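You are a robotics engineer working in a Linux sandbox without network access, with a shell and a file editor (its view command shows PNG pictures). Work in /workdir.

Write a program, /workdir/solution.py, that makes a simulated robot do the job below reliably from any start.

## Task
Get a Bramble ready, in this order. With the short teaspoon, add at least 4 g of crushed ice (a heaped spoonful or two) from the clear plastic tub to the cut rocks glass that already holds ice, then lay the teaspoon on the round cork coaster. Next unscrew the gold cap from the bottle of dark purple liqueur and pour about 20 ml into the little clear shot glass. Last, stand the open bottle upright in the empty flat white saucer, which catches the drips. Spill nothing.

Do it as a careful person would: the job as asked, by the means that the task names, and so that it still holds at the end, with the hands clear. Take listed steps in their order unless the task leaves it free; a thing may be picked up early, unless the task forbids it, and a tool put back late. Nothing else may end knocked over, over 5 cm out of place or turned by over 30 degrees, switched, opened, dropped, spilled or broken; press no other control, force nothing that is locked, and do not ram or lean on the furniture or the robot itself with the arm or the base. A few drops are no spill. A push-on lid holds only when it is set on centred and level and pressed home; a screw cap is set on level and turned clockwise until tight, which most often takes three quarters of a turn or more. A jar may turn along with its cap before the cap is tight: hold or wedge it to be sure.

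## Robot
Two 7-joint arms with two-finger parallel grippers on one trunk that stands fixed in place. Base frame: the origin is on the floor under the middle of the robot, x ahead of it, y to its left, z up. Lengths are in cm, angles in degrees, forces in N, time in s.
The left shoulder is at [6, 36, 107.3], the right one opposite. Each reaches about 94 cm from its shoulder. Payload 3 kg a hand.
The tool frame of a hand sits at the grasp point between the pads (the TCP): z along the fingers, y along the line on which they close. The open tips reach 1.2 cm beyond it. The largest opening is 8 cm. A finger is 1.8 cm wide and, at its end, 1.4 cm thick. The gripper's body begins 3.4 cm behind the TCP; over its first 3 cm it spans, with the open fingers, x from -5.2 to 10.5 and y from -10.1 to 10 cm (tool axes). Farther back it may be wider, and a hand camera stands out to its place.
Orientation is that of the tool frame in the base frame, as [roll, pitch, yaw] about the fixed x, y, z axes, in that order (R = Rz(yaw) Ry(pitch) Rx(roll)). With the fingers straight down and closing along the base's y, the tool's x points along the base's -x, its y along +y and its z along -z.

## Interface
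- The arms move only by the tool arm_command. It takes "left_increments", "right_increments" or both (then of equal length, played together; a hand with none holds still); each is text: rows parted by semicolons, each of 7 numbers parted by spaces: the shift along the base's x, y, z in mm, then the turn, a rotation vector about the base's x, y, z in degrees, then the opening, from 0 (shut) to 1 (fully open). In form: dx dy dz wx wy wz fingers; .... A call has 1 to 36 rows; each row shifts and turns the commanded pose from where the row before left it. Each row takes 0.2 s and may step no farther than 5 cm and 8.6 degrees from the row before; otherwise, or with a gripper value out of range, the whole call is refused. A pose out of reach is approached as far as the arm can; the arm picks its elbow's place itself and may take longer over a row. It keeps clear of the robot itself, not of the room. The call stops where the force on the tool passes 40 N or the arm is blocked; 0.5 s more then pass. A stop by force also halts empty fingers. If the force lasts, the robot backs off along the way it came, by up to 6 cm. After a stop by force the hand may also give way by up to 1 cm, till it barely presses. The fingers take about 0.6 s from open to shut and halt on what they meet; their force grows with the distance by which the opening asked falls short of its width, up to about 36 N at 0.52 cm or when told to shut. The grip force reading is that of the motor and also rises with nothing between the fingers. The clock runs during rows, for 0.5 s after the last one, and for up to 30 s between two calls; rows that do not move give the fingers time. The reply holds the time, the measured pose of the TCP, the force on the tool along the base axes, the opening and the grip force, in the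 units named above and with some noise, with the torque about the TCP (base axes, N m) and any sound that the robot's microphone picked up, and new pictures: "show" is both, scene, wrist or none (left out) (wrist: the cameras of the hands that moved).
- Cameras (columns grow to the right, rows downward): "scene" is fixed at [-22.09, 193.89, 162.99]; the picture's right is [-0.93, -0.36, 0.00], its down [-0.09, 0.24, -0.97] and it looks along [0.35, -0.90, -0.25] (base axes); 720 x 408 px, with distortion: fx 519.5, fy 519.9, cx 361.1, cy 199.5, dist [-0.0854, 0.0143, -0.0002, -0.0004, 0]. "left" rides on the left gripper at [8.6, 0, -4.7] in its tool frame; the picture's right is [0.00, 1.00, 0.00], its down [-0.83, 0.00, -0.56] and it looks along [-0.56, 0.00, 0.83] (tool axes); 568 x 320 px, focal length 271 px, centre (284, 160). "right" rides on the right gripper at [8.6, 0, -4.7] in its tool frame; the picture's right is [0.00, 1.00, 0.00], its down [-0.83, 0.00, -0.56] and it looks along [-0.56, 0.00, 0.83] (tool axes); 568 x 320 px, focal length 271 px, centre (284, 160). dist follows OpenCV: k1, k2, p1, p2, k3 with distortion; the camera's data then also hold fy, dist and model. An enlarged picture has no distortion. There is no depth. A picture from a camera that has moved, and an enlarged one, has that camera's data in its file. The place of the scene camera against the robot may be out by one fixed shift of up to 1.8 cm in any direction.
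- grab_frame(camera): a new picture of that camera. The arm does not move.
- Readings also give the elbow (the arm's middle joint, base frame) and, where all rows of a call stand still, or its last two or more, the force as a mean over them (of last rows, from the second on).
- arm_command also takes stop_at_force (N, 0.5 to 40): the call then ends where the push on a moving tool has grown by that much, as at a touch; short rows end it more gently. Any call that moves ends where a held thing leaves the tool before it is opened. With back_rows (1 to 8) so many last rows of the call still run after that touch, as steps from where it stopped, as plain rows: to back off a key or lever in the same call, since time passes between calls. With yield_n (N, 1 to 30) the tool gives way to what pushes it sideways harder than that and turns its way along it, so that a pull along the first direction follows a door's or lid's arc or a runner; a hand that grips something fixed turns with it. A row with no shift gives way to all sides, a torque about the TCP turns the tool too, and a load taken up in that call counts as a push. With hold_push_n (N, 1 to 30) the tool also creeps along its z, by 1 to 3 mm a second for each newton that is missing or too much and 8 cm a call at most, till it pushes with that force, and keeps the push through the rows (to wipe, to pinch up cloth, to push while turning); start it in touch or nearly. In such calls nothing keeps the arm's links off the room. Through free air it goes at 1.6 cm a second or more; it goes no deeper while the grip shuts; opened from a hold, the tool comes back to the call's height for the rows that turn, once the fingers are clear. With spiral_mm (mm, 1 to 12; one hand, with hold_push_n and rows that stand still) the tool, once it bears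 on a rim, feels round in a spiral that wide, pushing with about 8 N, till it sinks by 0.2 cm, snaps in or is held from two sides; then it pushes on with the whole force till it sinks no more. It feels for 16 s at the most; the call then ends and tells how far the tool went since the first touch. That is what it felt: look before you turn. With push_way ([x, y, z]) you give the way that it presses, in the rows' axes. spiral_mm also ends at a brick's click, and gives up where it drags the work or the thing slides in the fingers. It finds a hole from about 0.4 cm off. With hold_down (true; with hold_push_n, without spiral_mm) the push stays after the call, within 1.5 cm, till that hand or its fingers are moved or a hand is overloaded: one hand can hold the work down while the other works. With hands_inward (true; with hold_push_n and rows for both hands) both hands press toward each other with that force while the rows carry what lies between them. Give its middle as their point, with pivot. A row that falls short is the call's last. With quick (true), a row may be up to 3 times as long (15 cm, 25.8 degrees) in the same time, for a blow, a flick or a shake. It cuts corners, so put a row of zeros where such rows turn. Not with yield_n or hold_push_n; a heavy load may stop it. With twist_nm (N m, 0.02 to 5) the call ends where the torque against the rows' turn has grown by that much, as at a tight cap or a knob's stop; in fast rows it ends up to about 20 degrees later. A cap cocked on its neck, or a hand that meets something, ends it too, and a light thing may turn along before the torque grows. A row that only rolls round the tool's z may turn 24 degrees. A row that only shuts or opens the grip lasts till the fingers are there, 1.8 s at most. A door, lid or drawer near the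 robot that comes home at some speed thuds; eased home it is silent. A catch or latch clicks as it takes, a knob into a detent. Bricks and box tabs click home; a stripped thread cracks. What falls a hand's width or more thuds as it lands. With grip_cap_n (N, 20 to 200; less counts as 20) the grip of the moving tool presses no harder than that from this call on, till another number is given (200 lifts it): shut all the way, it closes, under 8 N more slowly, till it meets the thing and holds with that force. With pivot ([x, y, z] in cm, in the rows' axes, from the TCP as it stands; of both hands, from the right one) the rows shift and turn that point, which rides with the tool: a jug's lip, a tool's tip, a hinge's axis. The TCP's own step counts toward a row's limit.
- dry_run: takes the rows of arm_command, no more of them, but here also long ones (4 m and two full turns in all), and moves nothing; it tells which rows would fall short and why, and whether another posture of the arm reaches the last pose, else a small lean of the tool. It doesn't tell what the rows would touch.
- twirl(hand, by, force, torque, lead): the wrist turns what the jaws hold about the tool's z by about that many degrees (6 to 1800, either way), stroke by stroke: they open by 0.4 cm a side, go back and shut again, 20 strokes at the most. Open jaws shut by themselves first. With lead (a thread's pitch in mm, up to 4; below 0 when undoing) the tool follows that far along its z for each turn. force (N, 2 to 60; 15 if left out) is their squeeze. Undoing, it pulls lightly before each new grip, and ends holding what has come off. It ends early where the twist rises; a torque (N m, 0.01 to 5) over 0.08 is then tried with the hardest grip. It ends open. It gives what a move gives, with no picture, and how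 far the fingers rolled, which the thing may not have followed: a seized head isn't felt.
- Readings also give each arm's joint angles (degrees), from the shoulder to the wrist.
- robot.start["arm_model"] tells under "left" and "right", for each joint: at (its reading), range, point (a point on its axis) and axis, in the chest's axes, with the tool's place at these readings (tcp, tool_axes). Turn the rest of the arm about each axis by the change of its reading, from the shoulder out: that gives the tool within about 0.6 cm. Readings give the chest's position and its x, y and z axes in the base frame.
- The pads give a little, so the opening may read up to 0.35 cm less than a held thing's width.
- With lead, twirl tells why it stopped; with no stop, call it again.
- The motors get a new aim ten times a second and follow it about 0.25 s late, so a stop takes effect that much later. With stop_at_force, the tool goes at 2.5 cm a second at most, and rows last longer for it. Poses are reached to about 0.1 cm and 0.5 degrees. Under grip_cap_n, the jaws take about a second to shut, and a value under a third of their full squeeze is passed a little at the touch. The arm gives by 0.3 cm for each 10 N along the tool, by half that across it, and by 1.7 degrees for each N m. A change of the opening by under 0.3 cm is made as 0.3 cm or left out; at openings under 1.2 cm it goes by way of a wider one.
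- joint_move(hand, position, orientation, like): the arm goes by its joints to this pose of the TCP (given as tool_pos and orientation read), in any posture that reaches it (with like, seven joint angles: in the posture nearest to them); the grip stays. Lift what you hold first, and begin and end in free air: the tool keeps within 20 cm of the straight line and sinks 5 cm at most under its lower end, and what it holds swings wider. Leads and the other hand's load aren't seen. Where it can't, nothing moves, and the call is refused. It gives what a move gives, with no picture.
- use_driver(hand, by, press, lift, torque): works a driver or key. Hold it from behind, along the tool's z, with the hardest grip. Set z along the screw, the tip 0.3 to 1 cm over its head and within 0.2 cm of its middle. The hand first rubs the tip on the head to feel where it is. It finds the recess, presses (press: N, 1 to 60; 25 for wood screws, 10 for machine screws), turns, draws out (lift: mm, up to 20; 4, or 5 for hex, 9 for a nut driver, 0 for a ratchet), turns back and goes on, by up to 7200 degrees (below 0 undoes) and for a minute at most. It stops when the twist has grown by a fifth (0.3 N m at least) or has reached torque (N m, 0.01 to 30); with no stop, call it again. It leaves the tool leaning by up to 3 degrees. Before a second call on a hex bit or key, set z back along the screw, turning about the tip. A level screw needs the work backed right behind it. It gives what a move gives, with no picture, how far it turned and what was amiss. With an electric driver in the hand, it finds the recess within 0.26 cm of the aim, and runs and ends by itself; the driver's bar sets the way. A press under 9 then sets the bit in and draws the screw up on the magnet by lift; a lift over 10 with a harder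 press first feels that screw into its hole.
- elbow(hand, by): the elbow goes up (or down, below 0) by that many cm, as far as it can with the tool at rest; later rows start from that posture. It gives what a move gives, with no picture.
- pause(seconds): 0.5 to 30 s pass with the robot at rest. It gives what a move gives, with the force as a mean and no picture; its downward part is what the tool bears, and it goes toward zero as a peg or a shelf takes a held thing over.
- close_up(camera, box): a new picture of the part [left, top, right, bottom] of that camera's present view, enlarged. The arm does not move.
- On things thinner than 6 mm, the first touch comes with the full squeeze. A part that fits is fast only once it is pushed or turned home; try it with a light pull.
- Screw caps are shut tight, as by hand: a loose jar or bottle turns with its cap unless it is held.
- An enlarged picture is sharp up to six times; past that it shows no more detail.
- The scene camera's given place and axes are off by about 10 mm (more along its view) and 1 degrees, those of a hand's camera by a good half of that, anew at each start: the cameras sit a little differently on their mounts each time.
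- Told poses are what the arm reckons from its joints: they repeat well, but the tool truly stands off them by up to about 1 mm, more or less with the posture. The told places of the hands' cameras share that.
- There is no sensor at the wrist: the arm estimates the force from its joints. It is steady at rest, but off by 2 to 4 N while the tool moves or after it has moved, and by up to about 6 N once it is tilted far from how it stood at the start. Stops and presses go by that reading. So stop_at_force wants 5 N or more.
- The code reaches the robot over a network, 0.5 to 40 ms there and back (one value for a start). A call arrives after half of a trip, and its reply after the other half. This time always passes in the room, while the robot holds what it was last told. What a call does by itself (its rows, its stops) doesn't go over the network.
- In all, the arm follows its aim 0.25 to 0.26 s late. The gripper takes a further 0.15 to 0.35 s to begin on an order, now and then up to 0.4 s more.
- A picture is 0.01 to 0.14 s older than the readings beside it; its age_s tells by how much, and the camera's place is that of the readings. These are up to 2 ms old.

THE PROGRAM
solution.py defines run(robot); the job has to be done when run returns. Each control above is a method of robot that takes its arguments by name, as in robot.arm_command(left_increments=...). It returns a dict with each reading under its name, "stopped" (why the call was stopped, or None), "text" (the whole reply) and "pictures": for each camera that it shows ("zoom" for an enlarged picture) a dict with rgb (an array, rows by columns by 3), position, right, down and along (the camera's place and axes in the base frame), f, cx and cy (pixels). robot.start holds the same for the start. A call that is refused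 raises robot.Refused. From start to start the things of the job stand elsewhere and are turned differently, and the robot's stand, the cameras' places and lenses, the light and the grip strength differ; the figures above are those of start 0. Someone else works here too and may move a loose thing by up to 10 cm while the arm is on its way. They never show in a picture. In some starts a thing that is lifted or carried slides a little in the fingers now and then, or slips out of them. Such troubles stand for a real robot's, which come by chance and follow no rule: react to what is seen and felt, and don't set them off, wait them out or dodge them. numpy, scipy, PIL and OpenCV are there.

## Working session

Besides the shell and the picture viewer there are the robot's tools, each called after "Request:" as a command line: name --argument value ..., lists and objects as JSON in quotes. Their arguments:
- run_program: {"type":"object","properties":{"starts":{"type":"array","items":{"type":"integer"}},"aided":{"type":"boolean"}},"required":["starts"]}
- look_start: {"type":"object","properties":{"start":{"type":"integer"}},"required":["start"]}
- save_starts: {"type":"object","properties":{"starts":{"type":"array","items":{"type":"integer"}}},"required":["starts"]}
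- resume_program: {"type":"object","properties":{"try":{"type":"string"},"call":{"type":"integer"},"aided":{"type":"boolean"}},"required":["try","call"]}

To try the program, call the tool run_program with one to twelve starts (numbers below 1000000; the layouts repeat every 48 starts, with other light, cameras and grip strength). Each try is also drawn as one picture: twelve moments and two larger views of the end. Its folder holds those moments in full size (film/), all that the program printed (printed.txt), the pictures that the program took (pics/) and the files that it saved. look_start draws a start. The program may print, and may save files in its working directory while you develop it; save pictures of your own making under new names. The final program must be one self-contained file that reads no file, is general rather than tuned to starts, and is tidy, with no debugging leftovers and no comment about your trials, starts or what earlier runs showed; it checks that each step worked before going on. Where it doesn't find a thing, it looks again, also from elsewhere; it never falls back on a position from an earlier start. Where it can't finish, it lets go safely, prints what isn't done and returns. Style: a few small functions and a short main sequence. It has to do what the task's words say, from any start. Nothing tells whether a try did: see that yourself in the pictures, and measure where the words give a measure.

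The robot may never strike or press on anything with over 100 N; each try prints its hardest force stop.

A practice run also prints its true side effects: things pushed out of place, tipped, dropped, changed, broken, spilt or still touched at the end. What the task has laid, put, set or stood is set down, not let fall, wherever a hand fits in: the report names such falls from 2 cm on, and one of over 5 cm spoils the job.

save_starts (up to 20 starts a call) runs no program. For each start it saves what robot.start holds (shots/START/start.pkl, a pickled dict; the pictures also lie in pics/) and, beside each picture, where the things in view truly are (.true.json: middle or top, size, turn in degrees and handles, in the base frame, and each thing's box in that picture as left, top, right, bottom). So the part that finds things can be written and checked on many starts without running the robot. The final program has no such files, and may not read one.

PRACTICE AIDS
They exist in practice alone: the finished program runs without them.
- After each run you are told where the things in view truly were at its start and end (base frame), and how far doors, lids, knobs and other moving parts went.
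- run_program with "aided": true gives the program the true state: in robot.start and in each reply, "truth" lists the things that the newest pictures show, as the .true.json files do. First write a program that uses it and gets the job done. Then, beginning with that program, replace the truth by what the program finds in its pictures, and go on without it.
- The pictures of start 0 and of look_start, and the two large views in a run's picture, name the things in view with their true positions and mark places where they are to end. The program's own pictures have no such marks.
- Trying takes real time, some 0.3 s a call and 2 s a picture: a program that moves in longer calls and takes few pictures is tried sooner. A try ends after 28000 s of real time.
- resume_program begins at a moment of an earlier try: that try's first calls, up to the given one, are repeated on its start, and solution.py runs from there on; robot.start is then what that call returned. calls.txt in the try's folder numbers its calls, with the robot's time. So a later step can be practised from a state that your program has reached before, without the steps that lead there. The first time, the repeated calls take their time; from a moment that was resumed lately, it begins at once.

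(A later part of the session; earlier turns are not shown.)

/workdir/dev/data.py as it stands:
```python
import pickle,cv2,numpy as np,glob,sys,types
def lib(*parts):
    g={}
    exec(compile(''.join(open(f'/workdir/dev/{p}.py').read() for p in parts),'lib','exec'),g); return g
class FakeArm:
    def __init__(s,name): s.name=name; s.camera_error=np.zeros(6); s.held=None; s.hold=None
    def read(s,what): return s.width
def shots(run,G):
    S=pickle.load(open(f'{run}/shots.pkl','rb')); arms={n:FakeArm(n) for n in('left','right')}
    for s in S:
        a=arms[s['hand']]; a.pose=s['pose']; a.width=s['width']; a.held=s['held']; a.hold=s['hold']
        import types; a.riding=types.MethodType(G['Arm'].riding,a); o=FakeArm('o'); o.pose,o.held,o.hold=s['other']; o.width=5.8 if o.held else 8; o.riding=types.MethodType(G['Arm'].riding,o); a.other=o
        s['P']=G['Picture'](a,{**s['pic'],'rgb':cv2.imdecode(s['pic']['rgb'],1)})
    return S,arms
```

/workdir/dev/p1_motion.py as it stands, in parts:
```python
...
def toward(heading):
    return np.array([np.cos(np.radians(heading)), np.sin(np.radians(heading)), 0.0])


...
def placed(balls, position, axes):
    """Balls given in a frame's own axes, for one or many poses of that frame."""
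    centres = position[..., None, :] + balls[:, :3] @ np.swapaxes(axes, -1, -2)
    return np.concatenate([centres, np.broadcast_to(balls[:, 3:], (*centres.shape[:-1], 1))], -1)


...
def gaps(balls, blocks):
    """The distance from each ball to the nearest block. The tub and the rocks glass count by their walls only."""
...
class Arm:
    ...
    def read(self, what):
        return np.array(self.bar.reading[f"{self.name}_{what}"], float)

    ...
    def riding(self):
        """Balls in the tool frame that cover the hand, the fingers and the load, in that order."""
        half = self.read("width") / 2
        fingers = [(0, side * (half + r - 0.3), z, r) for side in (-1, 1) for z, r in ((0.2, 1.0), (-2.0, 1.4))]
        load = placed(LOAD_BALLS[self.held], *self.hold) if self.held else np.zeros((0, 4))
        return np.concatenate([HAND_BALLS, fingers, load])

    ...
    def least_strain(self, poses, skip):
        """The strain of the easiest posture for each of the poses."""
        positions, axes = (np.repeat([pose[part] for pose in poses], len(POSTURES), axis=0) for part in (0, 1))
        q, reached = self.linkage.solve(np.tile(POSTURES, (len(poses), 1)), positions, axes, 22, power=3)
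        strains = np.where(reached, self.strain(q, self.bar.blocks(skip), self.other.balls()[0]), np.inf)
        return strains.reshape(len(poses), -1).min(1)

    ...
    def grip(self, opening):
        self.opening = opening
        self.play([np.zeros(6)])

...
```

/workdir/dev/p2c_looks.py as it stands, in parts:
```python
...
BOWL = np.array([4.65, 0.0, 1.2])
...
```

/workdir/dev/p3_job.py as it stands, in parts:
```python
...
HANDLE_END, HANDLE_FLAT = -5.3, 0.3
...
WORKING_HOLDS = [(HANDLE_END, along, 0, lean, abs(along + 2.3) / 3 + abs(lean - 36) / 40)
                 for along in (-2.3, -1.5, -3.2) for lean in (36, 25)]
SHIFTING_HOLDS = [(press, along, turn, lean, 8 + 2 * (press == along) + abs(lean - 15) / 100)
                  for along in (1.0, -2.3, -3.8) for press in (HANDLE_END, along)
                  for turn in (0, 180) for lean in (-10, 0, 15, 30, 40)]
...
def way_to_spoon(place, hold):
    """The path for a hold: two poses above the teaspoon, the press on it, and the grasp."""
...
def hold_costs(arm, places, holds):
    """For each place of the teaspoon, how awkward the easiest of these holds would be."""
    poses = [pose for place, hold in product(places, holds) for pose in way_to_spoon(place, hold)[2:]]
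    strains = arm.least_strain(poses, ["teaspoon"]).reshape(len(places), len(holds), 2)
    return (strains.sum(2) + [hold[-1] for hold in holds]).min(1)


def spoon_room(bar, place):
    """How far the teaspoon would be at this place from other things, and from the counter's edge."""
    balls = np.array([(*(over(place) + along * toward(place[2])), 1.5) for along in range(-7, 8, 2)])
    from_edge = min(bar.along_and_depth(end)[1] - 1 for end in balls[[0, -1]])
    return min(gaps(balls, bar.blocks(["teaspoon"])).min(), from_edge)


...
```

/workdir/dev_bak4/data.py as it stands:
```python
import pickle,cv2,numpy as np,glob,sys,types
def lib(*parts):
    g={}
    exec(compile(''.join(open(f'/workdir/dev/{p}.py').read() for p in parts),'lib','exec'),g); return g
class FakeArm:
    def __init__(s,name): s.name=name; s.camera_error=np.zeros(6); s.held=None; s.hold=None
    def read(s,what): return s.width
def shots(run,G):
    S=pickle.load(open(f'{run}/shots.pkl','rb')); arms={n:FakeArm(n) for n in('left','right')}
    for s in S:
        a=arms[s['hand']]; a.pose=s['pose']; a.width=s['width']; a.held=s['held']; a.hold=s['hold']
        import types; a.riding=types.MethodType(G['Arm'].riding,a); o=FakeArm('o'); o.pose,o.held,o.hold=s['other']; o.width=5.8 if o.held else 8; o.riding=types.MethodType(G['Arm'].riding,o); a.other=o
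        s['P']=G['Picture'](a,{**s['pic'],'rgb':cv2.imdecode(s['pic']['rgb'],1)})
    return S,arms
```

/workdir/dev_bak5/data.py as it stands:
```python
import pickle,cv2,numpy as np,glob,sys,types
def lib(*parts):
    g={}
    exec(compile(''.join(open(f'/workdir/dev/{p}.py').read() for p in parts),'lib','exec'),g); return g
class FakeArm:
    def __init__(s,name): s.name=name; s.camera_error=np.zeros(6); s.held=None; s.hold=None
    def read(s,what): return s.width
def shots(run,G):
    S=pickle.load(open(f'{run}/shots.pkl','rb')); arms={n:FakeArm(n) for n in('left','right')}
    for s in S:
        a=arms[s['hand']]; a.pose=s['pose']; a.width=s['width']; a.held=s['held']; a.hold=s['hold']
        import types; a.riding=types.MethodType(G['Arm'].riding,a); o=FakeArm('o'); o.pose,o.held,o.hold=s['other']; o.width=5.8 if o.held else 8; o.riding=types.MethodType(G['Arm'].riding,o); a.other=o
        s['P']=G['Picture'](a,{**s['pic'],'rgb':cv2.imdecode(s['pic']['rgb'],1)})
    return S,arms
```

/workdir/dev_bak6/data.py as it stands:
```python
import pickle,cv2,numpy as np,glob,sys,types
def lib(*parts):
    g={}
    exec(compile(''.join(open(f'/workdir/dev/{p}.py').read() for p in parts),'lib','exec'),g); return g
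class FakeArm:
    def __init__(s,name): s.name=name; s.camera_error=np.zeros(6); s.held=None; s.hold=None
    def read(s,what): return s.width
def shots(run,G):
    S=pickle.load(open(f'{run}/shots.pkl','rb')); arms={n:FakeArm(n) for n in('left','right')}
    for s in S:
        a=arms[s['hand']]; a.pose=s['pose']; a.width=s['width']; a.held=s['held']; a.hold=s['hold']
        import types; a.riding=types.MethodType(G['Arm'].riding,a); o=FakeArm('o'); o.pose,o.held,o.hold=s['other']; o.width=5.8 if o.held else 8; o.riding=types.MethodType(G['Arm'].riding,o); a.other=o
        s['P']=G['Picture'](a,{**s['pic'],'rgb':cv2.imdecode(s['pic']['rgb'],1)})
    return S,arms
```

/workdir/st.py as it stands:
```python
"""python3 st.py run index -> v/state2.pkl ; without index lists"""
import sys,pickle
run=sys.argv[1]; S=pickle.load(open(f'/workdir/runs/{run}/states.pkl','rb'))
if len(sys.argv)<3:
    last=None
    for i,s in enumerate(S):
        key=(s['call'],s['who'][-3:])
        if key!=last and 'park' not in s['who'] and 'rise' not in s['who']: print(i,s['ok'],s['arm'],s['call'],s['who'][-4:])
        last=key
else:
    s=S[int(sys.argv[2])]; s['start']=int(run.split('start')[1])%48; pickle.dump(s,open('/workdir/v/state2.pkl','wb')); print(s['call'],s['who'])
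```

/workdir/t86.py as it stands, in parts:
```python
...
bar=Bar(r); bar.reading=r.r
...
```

View /workdir/v/a.png

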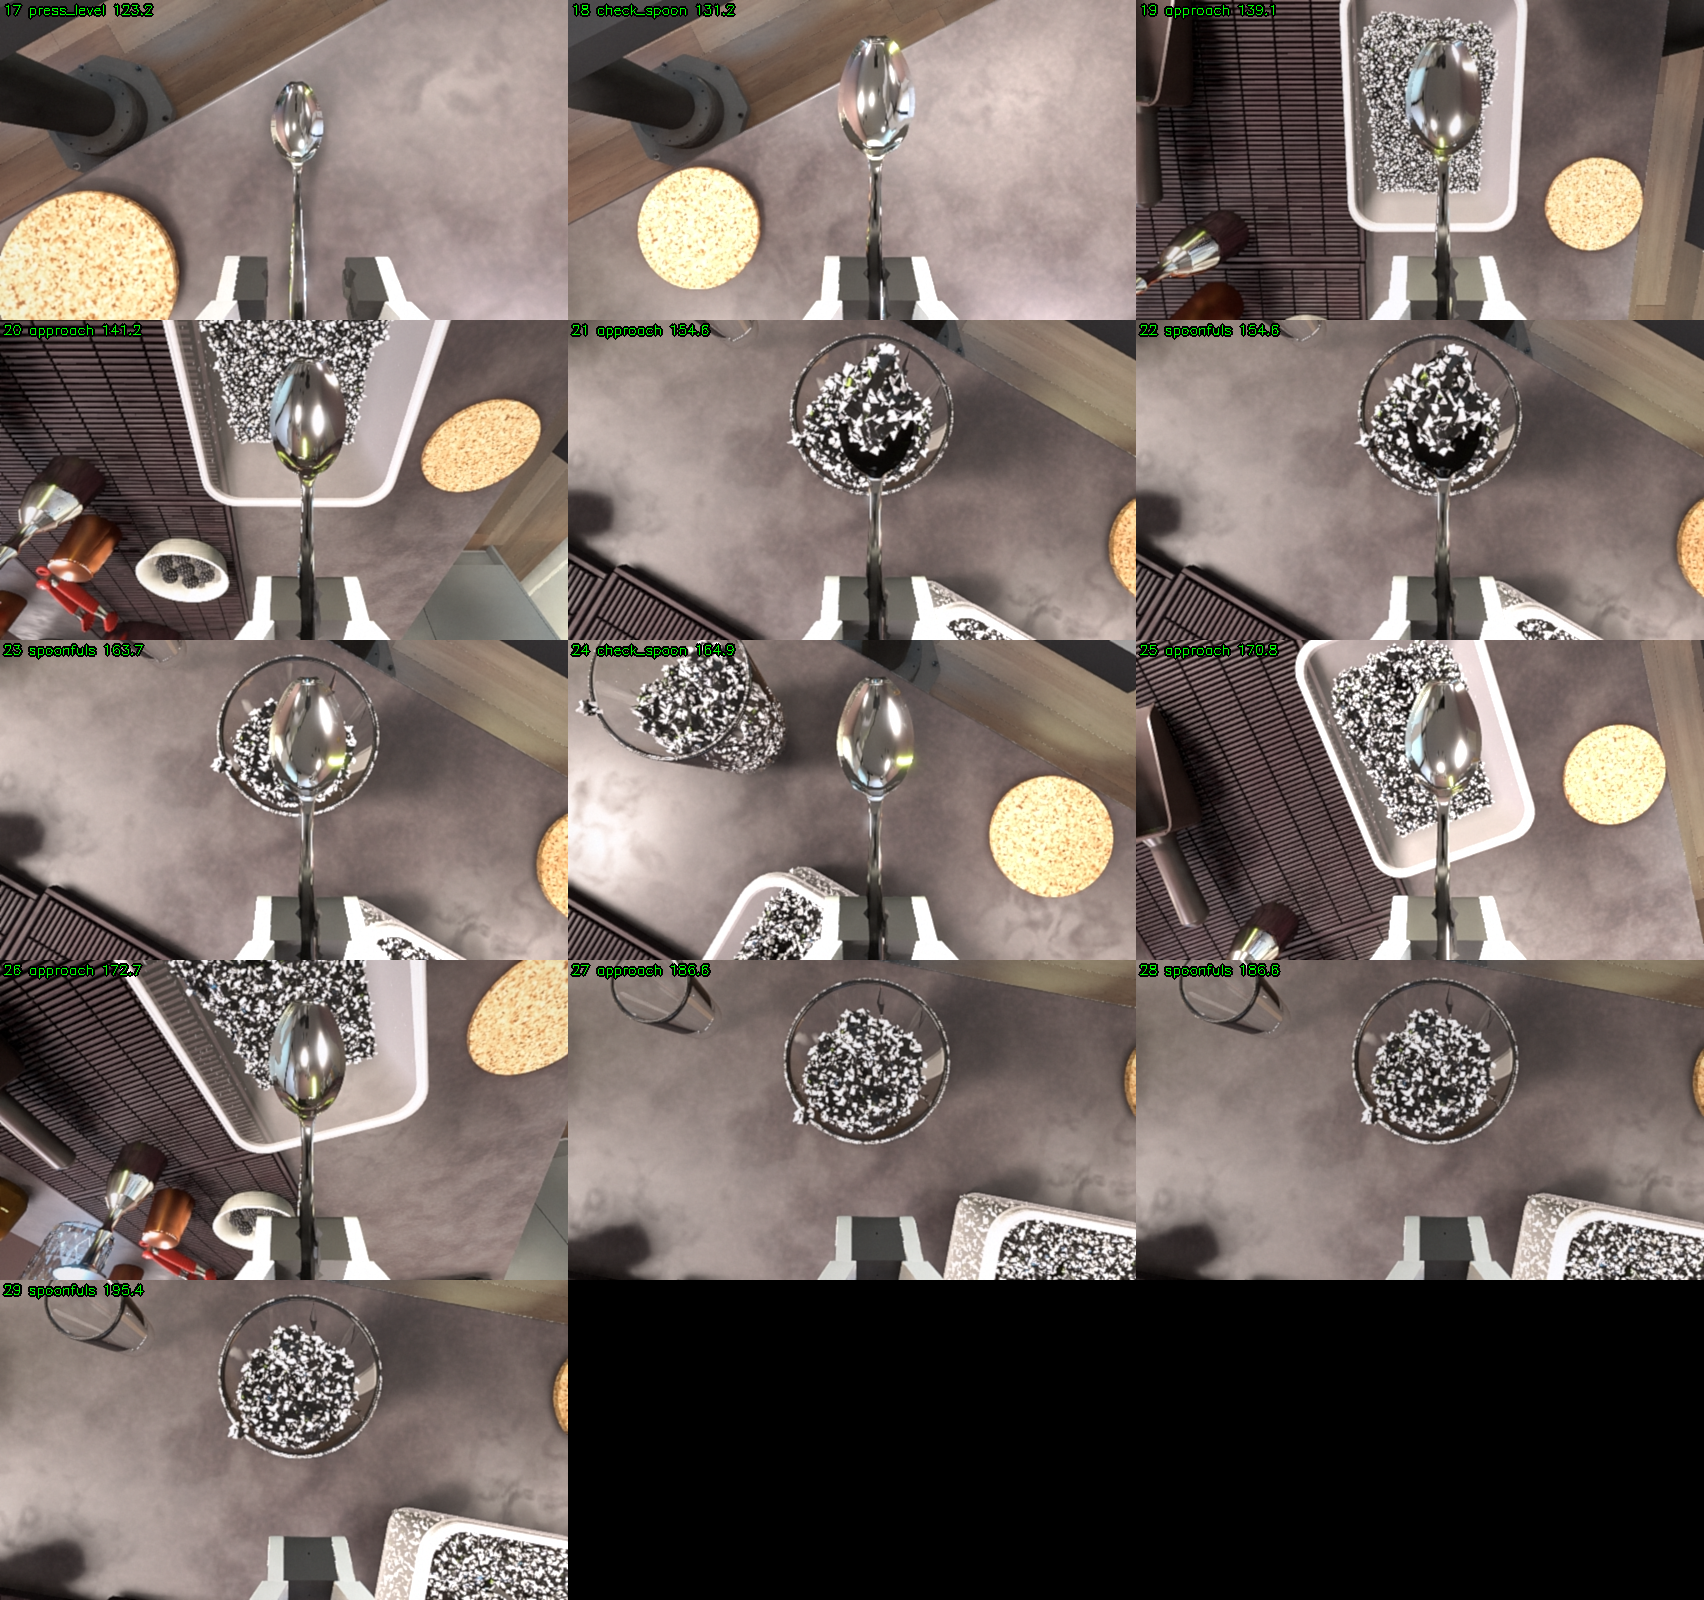

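```bash
cd /workdir && cat runs/043_start64/printed.txt | cut -c1-250; grep -n "plan FAILED\|plan take_spoon\|plan drag\|plan put_aside\|MOVED\|DRY" runs/043_start64/log.txt | cut -c1-200 | head -70; cat t86.py
```

```text
= survey 0-51 cpu 25 roc 0.3 coa 0.2 bot 0.3 sho 0.1 sau 0.1 tub 0.1 tea 0.5 board 85
  ** MOVED teaspoon [57.  28.  90.7] -> [56.7 22.8 90.7] yaw -180.0 -167.0 tilt 4 t 67.6 70.5
  ** MOVED teaspoon [56.7 22.7 90.7] -> [56.5 19.6 90.7] yaw -166.0 -155.0 tilt 18 t 70.5 73.4
  sight teaspoon left False miss 3.5/11 ['0.19', '0.35'] shot 14 t 81.0
Setback: the left arm has no clear way.
Setback: the left arm has no clear way.
Setback: the left arm has no clear way.
Setback: the left arm has no clear way.
Setback: the left arm has no clear way.
Setback: the left arm has no clear way.
= add_ice 51-496 cpu 89 ice 2.8-6.4 ice 2.8-6.6 ice 2.8-6.6 ice 2.8-6.4 ice 2.8-6.4 ice 2.8-6.8 ice 2.8-6.6 1.35 0.25 1.20 0.32
= uncap 518-582 cpu 3 slid 0.0 cap [0.1 0.1 0. ] 0.81
= pour 604-682 cpu 10 86.4:0 86.4:4 86.4:7 86.4:9 86.4:11 86.4:13 86.4:14 86.8:16 86.8:17 86.8:19 82.0:21
  sight bottle right True miss 1.0/0 ['0.63'] shot 118 t 701.4
= stand_bottle 682-713 cpu 2 slid -0.2
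Done: the ice is in, and 21 ml are poured.
end 713 real 1413
18:  plan take_spoon left 18/66 end [56.4 28.2 91.5] q [  5.  14.   3. 123.   2.  58.   8.] ease [ 2.4  4.  57.6 51.   3.9] cpu 0.4
20:  ** MOVED teaspoon [57.  28.  90.7] -> [56.7 22.8 90.7] yaw -180.0 -167.0 tilt 4 t 67.6 70.5
22:  ** MOVED teaspoon [56.7 22.7 90.7] -> [56.5 19.6 90.7] yaw -166.0 -155.0 tilt 18 t 70.5 73.4
23:  plan take_spoon left 15/66 end [55.5 22.8 91.7] q [  -3.    5.   15.  141. -102.   18.  -58.] ease [ 0.6  1.7 51.2 27.1  1.9] cpu 0.4
28:  plan FAILED take_spoon left 66 [  17.7   -8.6   -2.7  106.3   -5.2   77.2 -133.7]
29:  plan FAILED drag_spoon left 768 [  17.7   -8.6   -2.7  106.3   -5.2   77.2 -133.7]
38:  plan FAILED take_spoon left 66 [ -7.5  17.    4.9  71.9  13.4 100.1  58.8]
39:  plan FAILED drag_spoon left 768 [ -7.6  17.1   4.9  71.8  13.4 100.2  58.8]
48:  plan FAILED take_spoon left 66 [ 11.1  16.5   0.6  73.9 -16.9  93.  -78.7]
49:  plan FAILED drag_spoon left 768 [ 11.1  16.5   0.6  73.9 -16.9  93.1 -78.7]
72:  plan FAILED take_spoon left 66 [-1.9 10.1 -0.2 83.3 17.1 87.4 87. ]
73:  plan FAILED drag_spoon left 768 [-1.9 10.1 -0.2 83.4 17.1 87.4 87. ]
82:  plan FAILED take_spoon left 66 [ 0.4 12.8  1.7 78.1  5.9 92.1 62.1]
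83:  plan FAILED drag_spoon left 768 [ 0.4 12.8  1.7 78.1  5.9 92.1 62.1]
92:  plan FAILED rise left 3 [  9.3  49.6  -2.   34.3 -12.  106.5 -54.1]
95:  DRY RUN says no: left hand would fall short: row 1, 2 (row 1: the arm is stretched; short by 11.1 cm and 0.0 degrees; another posture of the arm reaches the last pose)
96:  DRY RUN says no: left hand would fall short: row 1 (row 1: the arm is stretched; short by 5.1 cm and 0.0 degrees; another posture of the arm reaches the last pose)
97:  plan FAILED take_spoon left 66 [ 19.1  17.9 -13.5  70.9  -9.8 101.5 -54.8]
98:  plan FAILED drag_spoon left 768 [ 19.2  17.5 -13.5  71.5  -9.8 101.3 -54.7]
121:  plan take_spoon left 44/66 end [58.6 20.7 91.6] q [  9.  10.   7. 136. -64.  21. -84.] ease [ 0.3  2.7 49.7 36.5  2.4] cpu 0.1
128:  plan put_aside left 252/408 end [57.  -6.3 91.7] q [30. 34.  3. 95. 32. 62. 61.] ease [ 2.2  2.7 42.1 41.2  3.1] cpu 0.5
130:  plan take_spoon left 2/66 end [57.5 -5.7 91.7] q [ 41.  32.   7.  98. -47.  61. -60.] ease [ 2.1  2.1 28.8 59.7  3.3] cpu 0.9
173:  plan put_aside left 68/436 end [54.  22.1 91.5] q [ 20.   6.  -4. 137.   1.  37.  -1.] ease [ 3.7  5.  11.1 37.   4.1] cpu 0.7
import sys,pickle,time; sys.path.insert(0,'/workdir/dev')
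import mock
from mock import *
s=pickle.load(open('/workdir/v/state2.pkl','rb'))
G=build(s['start']); r=Robot(s['start'],G); globals().update({k:v for k,v in G.items() if k[0]!='_' and k not in('run',)})
r.r={**r.r,**s['reading']}
bar=Bar(r); bar.reading=r.r
for a,l in zip(bar.arms,s['loads']): a.held,a.hold,a.opening=l
bar.places,bar.edge,bar.clutter=s['places'],s['edge'],s['clutter']
L,R=bar.arms
if __name__=='__main__':
    for d in range(56,78,2):
        p=over(L.shoulder+d*toward(-42))
        st=L.least_strain([(p+z*UP,tool_axes(h,0)) for z in (22.8,31.3,42) for h in range(0,360,30)],[]).reshape(3,-1)
        print(d,st.min(1).round(2),np.isfinite(st).sum(1))
    here=R.load_place
    for sp in sorted(bar.free_spots(here,60,5),key=lambda x:apart(x,L.shoulder)):
        d=apart(sp,L.shoulder)
        if d>73: break
        paths=[[upright(R,over(here,h),here[2]+e*t),upright(R,over(sp,h),here[2]+t),upright(R,over(sp,.5),here[2]+t)] for h,t,e in product((4.5,8,11.5),range(-160,161,20),(0,.6))]
        pl=R.plan(paths,jump=False)
        print(sp[:2].round(),round(d),'from here',round(apart(sp,here)),pl and pl[1][-1].round())
```

```bash
cd /workdir && python3 sh.py 043_start64 v/a.png 3 12 13 14 15 16 17; python3 st.py 043_start64 | head -12; sed -n 18,30p runs/043_start64/log.txt | cut -c1-220
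```

```text
0 True left 2 ['persist', 'survey', 'overview', 'reach']
1 True left 6 ['persist', 'survey', 'overview', 'reach']
2 True left 10 ['persist', 'survey', 'overview', 'reach']
4 True right 17 ['persist', 'survey', 'overview', 'reach']
5 True right 21 ['persist', 'survey', 'overview', 'reach']
6 True right 25 ['persist', 'survey', 'overview', 'reach']
8 True left 32 ['survey', 'find', 'look_at', 'reach']
11 True left 41 ['ice_sites', 'ice_sites', 'look_at', 'reach']
13 True left 51 ['add_ice', 'take_spoon', 'approach', 'reach']
15 True left 60 ['add_ice', 'take_spoon', 'approach', 'reach']
17 True left 66 ['approach', 'find', 'look_at', 'reach']
20 False left 75 ['add_ice', 'take_spoon', 'approach', 'reach']
  plan take_spoon left 18/66 end [56.4 28.2 91.5] q [  5.  14.   3. 123.   2.  58.   8.] ease [ 2.4  4.  57.6 51.   3.9] cpu 0.4
  sight teaspoon left True miss 0.1/2 ['0.60', '0.60'] shot 12 t 67.6
  ** MOVED teaspoon [57.  28.  90.7] -> [56.7 22.8 90.7] yaw -180.0 -167.0 tilt 4 t 67.6 70.5
  sight teaspoon left True miss 0.4/0 ['0.13', '0.46'] shot 13 t 70.5
  ** MOVED teaspoon [56.7 22.7 90.7] -> [56.5 19.6 90.7] yaw -166.0 -155.0 tilt 18 t 70.5 73.4
  plan take_spoon left 15/66 end [55.5 22.8 91.7] q [  -3.    5.   15.  141. -102.   18.  -58.] ease [ 0.6  1.7 51.2 27.1  1.9] cpu 0.4
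  sight teaspoon left False miss 3.5/11 ['0.19', '0.35'] shot 14 t 81.0
  plan look_at left 21/189 end [ 57.9  23.9 111.3] q [  17.   -7.   -2.  122.   -6.   60. -133.] ease [13.2 24.4 54.5 52.4  4.3] cpu 0.8
  sight teaspoon left True miss 0.1/3 ['0.12', '0.59'] shot 15 t 88.1
  plan park right 0/3 end [ 40.4 -60.1 132. ] q [-24. -22.  -8. 104.  -3.  97.   3.] ease [34.4 42.7 55.  69.7  4.4] cpu 0.1
  plan FAILED take_spoon left 66 [  17.7   -8.6   -2.7  106.3   -5.2   77.2 -133.7]
  plan FAILED drag_spoon left 768 [  17.7   -8.6   -2.7  106.3   -5.2   77.2 -133.7]
  plan park left 0/3 end [ 40.4  60.1 132. ] q [-24. -22.  -8. 104.  -3.  97.   3.] ease [36.8 42.7 57.  69.7  4.4] cpu 0.1
```

View /workdir/v/a.png

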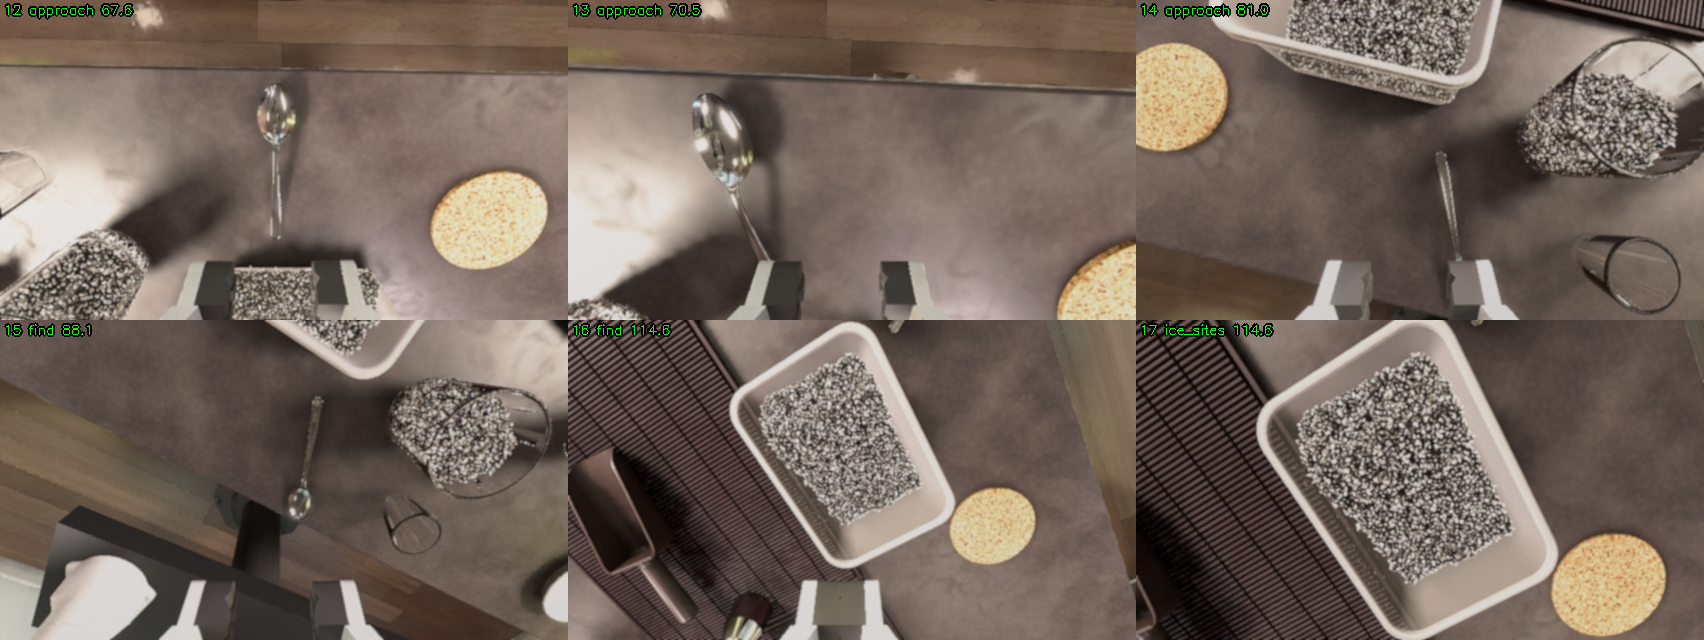

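```bash
cd /workdir && python3 st.py 043_start64 20 && cat > t92.py <<'E'
from t86 import *
print(bar.places, bar.edge)
arm=L
here=np.array(bar.places['teaspoon'])
shifts = np.array([distance * toward(way) for distance, way in product((2, 4, 6, 9, 12), range(0, 360, 20))])
r1=np.array([spoon_room(bar, here + shift) for shift in shifts]); r2=np.array([spoon_room(bar, here + shift/2) for shift in shifts])
print(spoon_room(bar,here)); print(r1.reshape(5,-1)); print(r2.reshape(5,-1))
costs = hold_costs(arm, here + shifts, WORKING_HOLDS[:1] + SHIFTING_HOLDS[2::5]); print(costs.reshape(5,-1))
arm.grip(0.0); print(arm.read('width'))
presses = [(along, along, turn, lean, along > 0) for along, turn, lean in product((HANDLE_END, BOWL[0]), range(0, 360, 30), (36, 20, 0, -20))]
blocks=bar.blocks(['teaspoon'])
room=[min(gaps(placed(arm.riding(),*p),blocks).min() for p in way_to_spoon(here,h)[:3]) for h in presses]
print(np.array(room).reshape(2,12,4).transpose(0,2,1))
st=arm.least_strain([way_to_spoon(here,h)[2] for h in presses],['teaspoon']); print(st.reshape(2,12,4).transpose(0,2,1))
E
python3 t92.py
```

```text
75 ['persist', 'persist', 'add_ice', 'take_spoon', 'approach', 'reach']
{'rocks glass': (np.float64(66.85735875567352), np.float64(12.463818479699338), np.float64(0.10458260112338605)), 'coaster': (np.float64(62.09348074523438), np.float64(47.45518121826176), np.float64(0.10458260112338605)), 'bottle': (np.float64(74.58892378649627), np.float64(-4.8220978157753915), np.float64(0.10458260112338605)), 'shot glass': (np.float64(57.26595370378023), np.float64(7.7463033360547495), np.float64(0.10458260112338605)), 'saucer': (np.float64(61.02527010580773), np.float64(-24.74688887692191), np.float64(0.10458260112338605)), 'tub': (np.float64(72.01360833089583), np.float64(29.93491030065121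), np.float64(-89.88764444986978)), 'teaspoon': (np.float64(56.408707537704316), np.float64(19.495099352964168), np.float64(-157.6383571624756))} (np.float64(49.02599308120198), np.float64(29.631299313627146), np.float64(0.10458260112338605))
-0.11425641425435462
[[ -0.4  -0.5  -0.2   0.3   0.2  -0.5  -1.1  -1.6  -2.   -2.1  -2.   -1.6  -1.1  -0.5   0.2   0.9   0.6  -0. ]
 [ -2.2  -2.2  -1.7  -0.7   0.6  -0.8  -2.1  -3.2  -3.9  -4.1  -3.9  -3.2  -2.1  -0.8   0.6   0.9   0.5  -0.9]
 [ -2.   -2.2  -1.4  -1.7   0.3  -1.1  -3.1  -4.7  -5.7  -6.1  -5.8  -4.7  -3.1  -1.2  -0.8  -1.   -0.4  -0.6]
 [ -2.   -1.5  -1.9  -1.5  -0.2  -1.7  -4.6  -7.   -8.6  -9.1  -8.6  -7.   -4.6  -1.7  -1.7  -2.4  -2.3  -1.1]
 [ -2.   -2.1  -2.3  -1.8  -0.8  -2.2  -6.1  -9.3 -11.4 -12.1 -11.4  -9.3  -6.1  -2.9  -3.5  -3.2  -2.   -1.9]]
[[ 0.5  0.5  0.6  0.4  0.1 -0.3 -0.6 -0.9 -1.1 -1.1 -1.1 -0.9 -0.6 -0.3  0.1  0.4  0.7  0.7]
 [-0.4 -0.5 -0.2  0.3  0.2 -0.5 -1.1 -1.6 -2.  -2.1 -2.  -1.6 -1.1 -0.5  0.2  0.9  0.6 -0. ]
 [-1.4 -1.5 -1.  -0.2  0.4 -0.6 -1.6 -2.4 -2.9 -3.1 -2.9 -2.4 -1.6 -0.6  0.4  1.4  0.4 -0.6]
 [-2.2 -1.8 -2.1 -0.9  0.6 -0.9 -2.4 -3.6 -4.3 -4.6 -4.3 -3.6 -2.4 -0.9  0.6  0.4  0.6 -0.9]
 [-2.  -2.2 -1.4 -1.7  0.3 -1.1 -3.1 -4.7 -5.7 -6.1 -5.8 -4.7 -3.1 -1.2 -0.8 -1.  -0.4 -0.6]]
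[[ inf  inf  inf 16.4 14.4 14.  11.1 12.3 13.6  inf  inf  inf  inf  inf  inf  inf  inf  inf]
 [ inf  inf  inf  inf 10.7 10.  10.  10.  10.8 12.2  inf  inf  inf  inf  inf  inf  inf  inf]
 [ inf  inf  inf  inf 10.4 10.   9.2  8.1  8.1  9.  12.5  inf  inf  inf  inf  inf  inf  inf]
 [ inf  inf  inf  inf 10.3 10.   8.2  3.9  0.2  0.3 10.1 10.  10.6  inf  inf  inf  inf  inf]
 [ inf  inf  inf  inf 12.2 10.   8.   0.1  0.1  0.1  9.9 10.  10.5 17.9  inf  inf  inf  inf]]
2.82
[[[-2.9 -3.4 -2.3 -2.3 -0.7  0.9 -1.3 -2.1 -2.8 -2.6 -2.6 -3.3]
  [-2.5 -2.  -2.5 -2.2 -1.4 -0.9 -1.6 -2.  -1.  -2.6 -2.7 -2.5]
  [-2.5 -2.3 -2.  -2.4 -2.1 -1.5 -2.5 -2.3 -2.  -2.4 -2.1 -0.4]
  [-1.6 -2.  -1.  -2.6 -2.7 -2.5 -2.2 -2.  -2.5 -2.2 -1.4  1.3]]

 [[-0.4  0.5  2.9  4.8  6.3  4.9  0.3 -1.2  0.9  0.5  0.6 -0.4]
  [-0.5  0.8  2.2  3.4  4.   3.8  0.1 -0.5  0.9  1.5  2.4  0.6]
  [-0.1  0.7  1.5 -0.1  1.2  1.4 -0.1  0.7  1.5  3.5  4.   2.2]
  [ 0.1 -0.5  0.9 -2.9  0.2  0.2 -0.5  0.8  2.2  4.5  6.   3.8]]]
[[[inf inf inf inf inf 1.7 inf inf inf inf inf inf]
  [inf inf inf inf inf inf inf inf inf inf inf inf]
  [inf inf inf inf inf inf inf inf inf inf inf inf]
  [inf inf inf inf inf inf inf inf inf inf inf 0.6]]

 [[inf 2.9 0.  0.  1.  0.7 4.3 inf 1.  2.7 1.8 inf]
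  [inf 1.3 0.  0.3 1.2 0.5 inf inf 1.  0.2 0.  1.9]
  [inf 1.5 0.8 inf 1.1 0.3 inf 1.5 0.3 0.  0.  0. ]
  [inf inf 3.1 inf inf inf inf 1.3 0.  0.  0.4 0.5]]]
```

```bash
cd /workdir && cat dev/fuzz.py fuzz.sh mockall.sh ed.py; nproc; grep -h "MOVED" runs/*/printed.txt | cut -c1-120 | awk '{print $3,$4}' | sort | uniq -c
```

```text
"""python3 dev/fuzz.py [-v] seeds... : mixed layouts in the mock"""
import sys,io,contextlib,copy; sys.path.insert(0,'/workdir/dev')
import mock, io_
from mock import *
REAL=io_.things; N=44
def frame(T):
    t=T['ice tub']; h=(t['yaw']%180)-90; c,s=np.cos(np.radians(h)),np.sin(np.radians(h)); return np.array(t['centre'][:2]),np.array([[c,-s],[s,c]]),h
RAD={'teaspoon':None,'ice tub':None,'cut rocks glass':4.1,'spare coaster':5,'blackberry liqueur bottle':3,'shot glass':2.5,'lemon slice dish':6.8}
def discs(n,t):
    c=np.array(t['centre'][:2]); d=np.array([np.cos(np.radians(t['yaw'])),np.sin(np.radians(t['yaw']))])
    if n=='teaspoon': return [(c+a*d,1.4) for a in(-6,-3,0,3,5.5)]
    if n=='ice tub': return [(c+a*d,6.6) for a in(-3,0,3)]
    return [(c,RAD[n])]
def layout(seed):
    r=np.random.default_rng(seed); base=int(r.integers(N)); B=REAL(base); o,A,h=frame(B)
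    while True:
        T={'ice tub':copy.deepcopy(B['ice tub'])}
        for n in RAD:
            if n=='ice tub': continue
            S=REAL(int(r.integers(N))); o2,A2,h2=frame(S)
            T[n]=dict(centre=[*(o+A@(A2.T@(np.array(S[n]['centre'][:2])-o2))+r.normal(0,.7,2)),90],yaw=r.uniform(-180,180))
        names=list(T)
        if all(np.linalg.norm(c-e)>a+b+1.5 for i,n in enumerate(names) for m in names[:i] for c,a in discs(n,T[n]) for e,b in discs(m,T[m])) and all((A.T@(c-o))[0]-a>-22.5 for n in T for c,a in discs(n,T[n])): return base,T
if __name__=='__main__':
  for seed in [int(a) for a in sys.argv[1:] if a!='-v']:
    base,T=layout(seed); mock.things=lambda s:T
    G=build(base); r=Robot(base,G); t=time.time(); buf=io.StringIO()
    if V: print(base,{n[:8]:(np.round(T[n]['centre'][:2]).tolist(),round(T[n]['yaw'])) for n in T})
    try:
        with contextlib.redirect_stdout(sys.stdout if V else buf): G['run'](r)
        L=[l.replace('Setback: the ','')[:40] for l in buf.getvalue().split('\n') if l[:4] in('Setb','Not ')]
        print(seed,base,'ok' if 'Not done' not in buf.getvalue() else 'FAIL',round(r.r['time']),'cpu %.0f'%(time.time()-t),len(L),sorted(set(L)),flush=True)
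    except Exception as e:
        print(seed,base,'FAIL',repr(e),[f'{f.name}:{f.lineno}' for f in traceback.extract_tb(e.__traceback__)[2:]],flush=True)
export OMP_NUM_THREADS=1 OPENBLAS_NUM_THREADS=1
python3 dev/fuzz.py $(seq $1 2 $2) > /tmp/fa.txt & python3 dev/fuzz.py $(seq $(($1+1)) 2 $2) > /tmp/fb.txt; wait; cat /tmp/fa.txt /tmp/fb.txt | sort -n > /tmp/fz_$1.txt; wc -l < /tmp/fz_$1.txt; grep -v " 0 \[\]" /tmp/fz_$1.txt | cut -c1-260
export OMP_NUM_THREADS=1 OPENBLAS_NUM_THREADS=1
python3 dev/mock.py $@ $(seq 0 15) > /tmp/ma.txt & python3 dev/mock.py $@ $(seq 16 31) > /tmp/mb.txt; wait; cat /tmp/ma.txt /tmp/mb.txt > /tmp/mall.txt; grep -E "^[0-9]+ (ok|FAIL)" /tmp/mall.txt
def sub(p,*pairs):
    s=open(p).read()
    for a,b in pairs:
        assert a in s,a
        s=s.replace(a,b)
    open(p,'w').write(s)
2
      4 teaspoon [
      1 teaspoon [46.
      2 teaspoon [47.4
      1 teaspoon [48.1
      1 teaspoon [48.5
      2 teaspoon [50.2,
      2 teaspoon [51.8
      1 teaspoon [52.5
      1 teaspoon [53.
      1 teaspoon [53.7
      1 teaspoon [53.8
      1 teaspoon [54.2
      1 teaspoon [54.3
      1 teaspoon [54.6
      1 teaspoon [55.3
      1 teaspoon [56.3
      1 teaspoon [56.7
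      1 teaspoon [57.
      1 teaspoon [57.1
      1 teaspoon [57.6
      1 teaspoon [57.7
      1 teaspoon [58.
      1 teaspoon [58.4
      1 teaspoon [58.6
      1 teaspoon [59.3
      1 teaspoon [59.4
      1 teaspoon [59.5
      1 teaspoon [59.6
      1 teaspoon [59.8
      1 teaspoon [60.5
      1 teaspoon [60.6
      1 teaspoon [61.6
      1 teaspoon [62.4
      1 teaspoon [63.5
      1 teaspoon [63.6
      1 teaspoon [63.6,
      1 teaspoon [64.6
```

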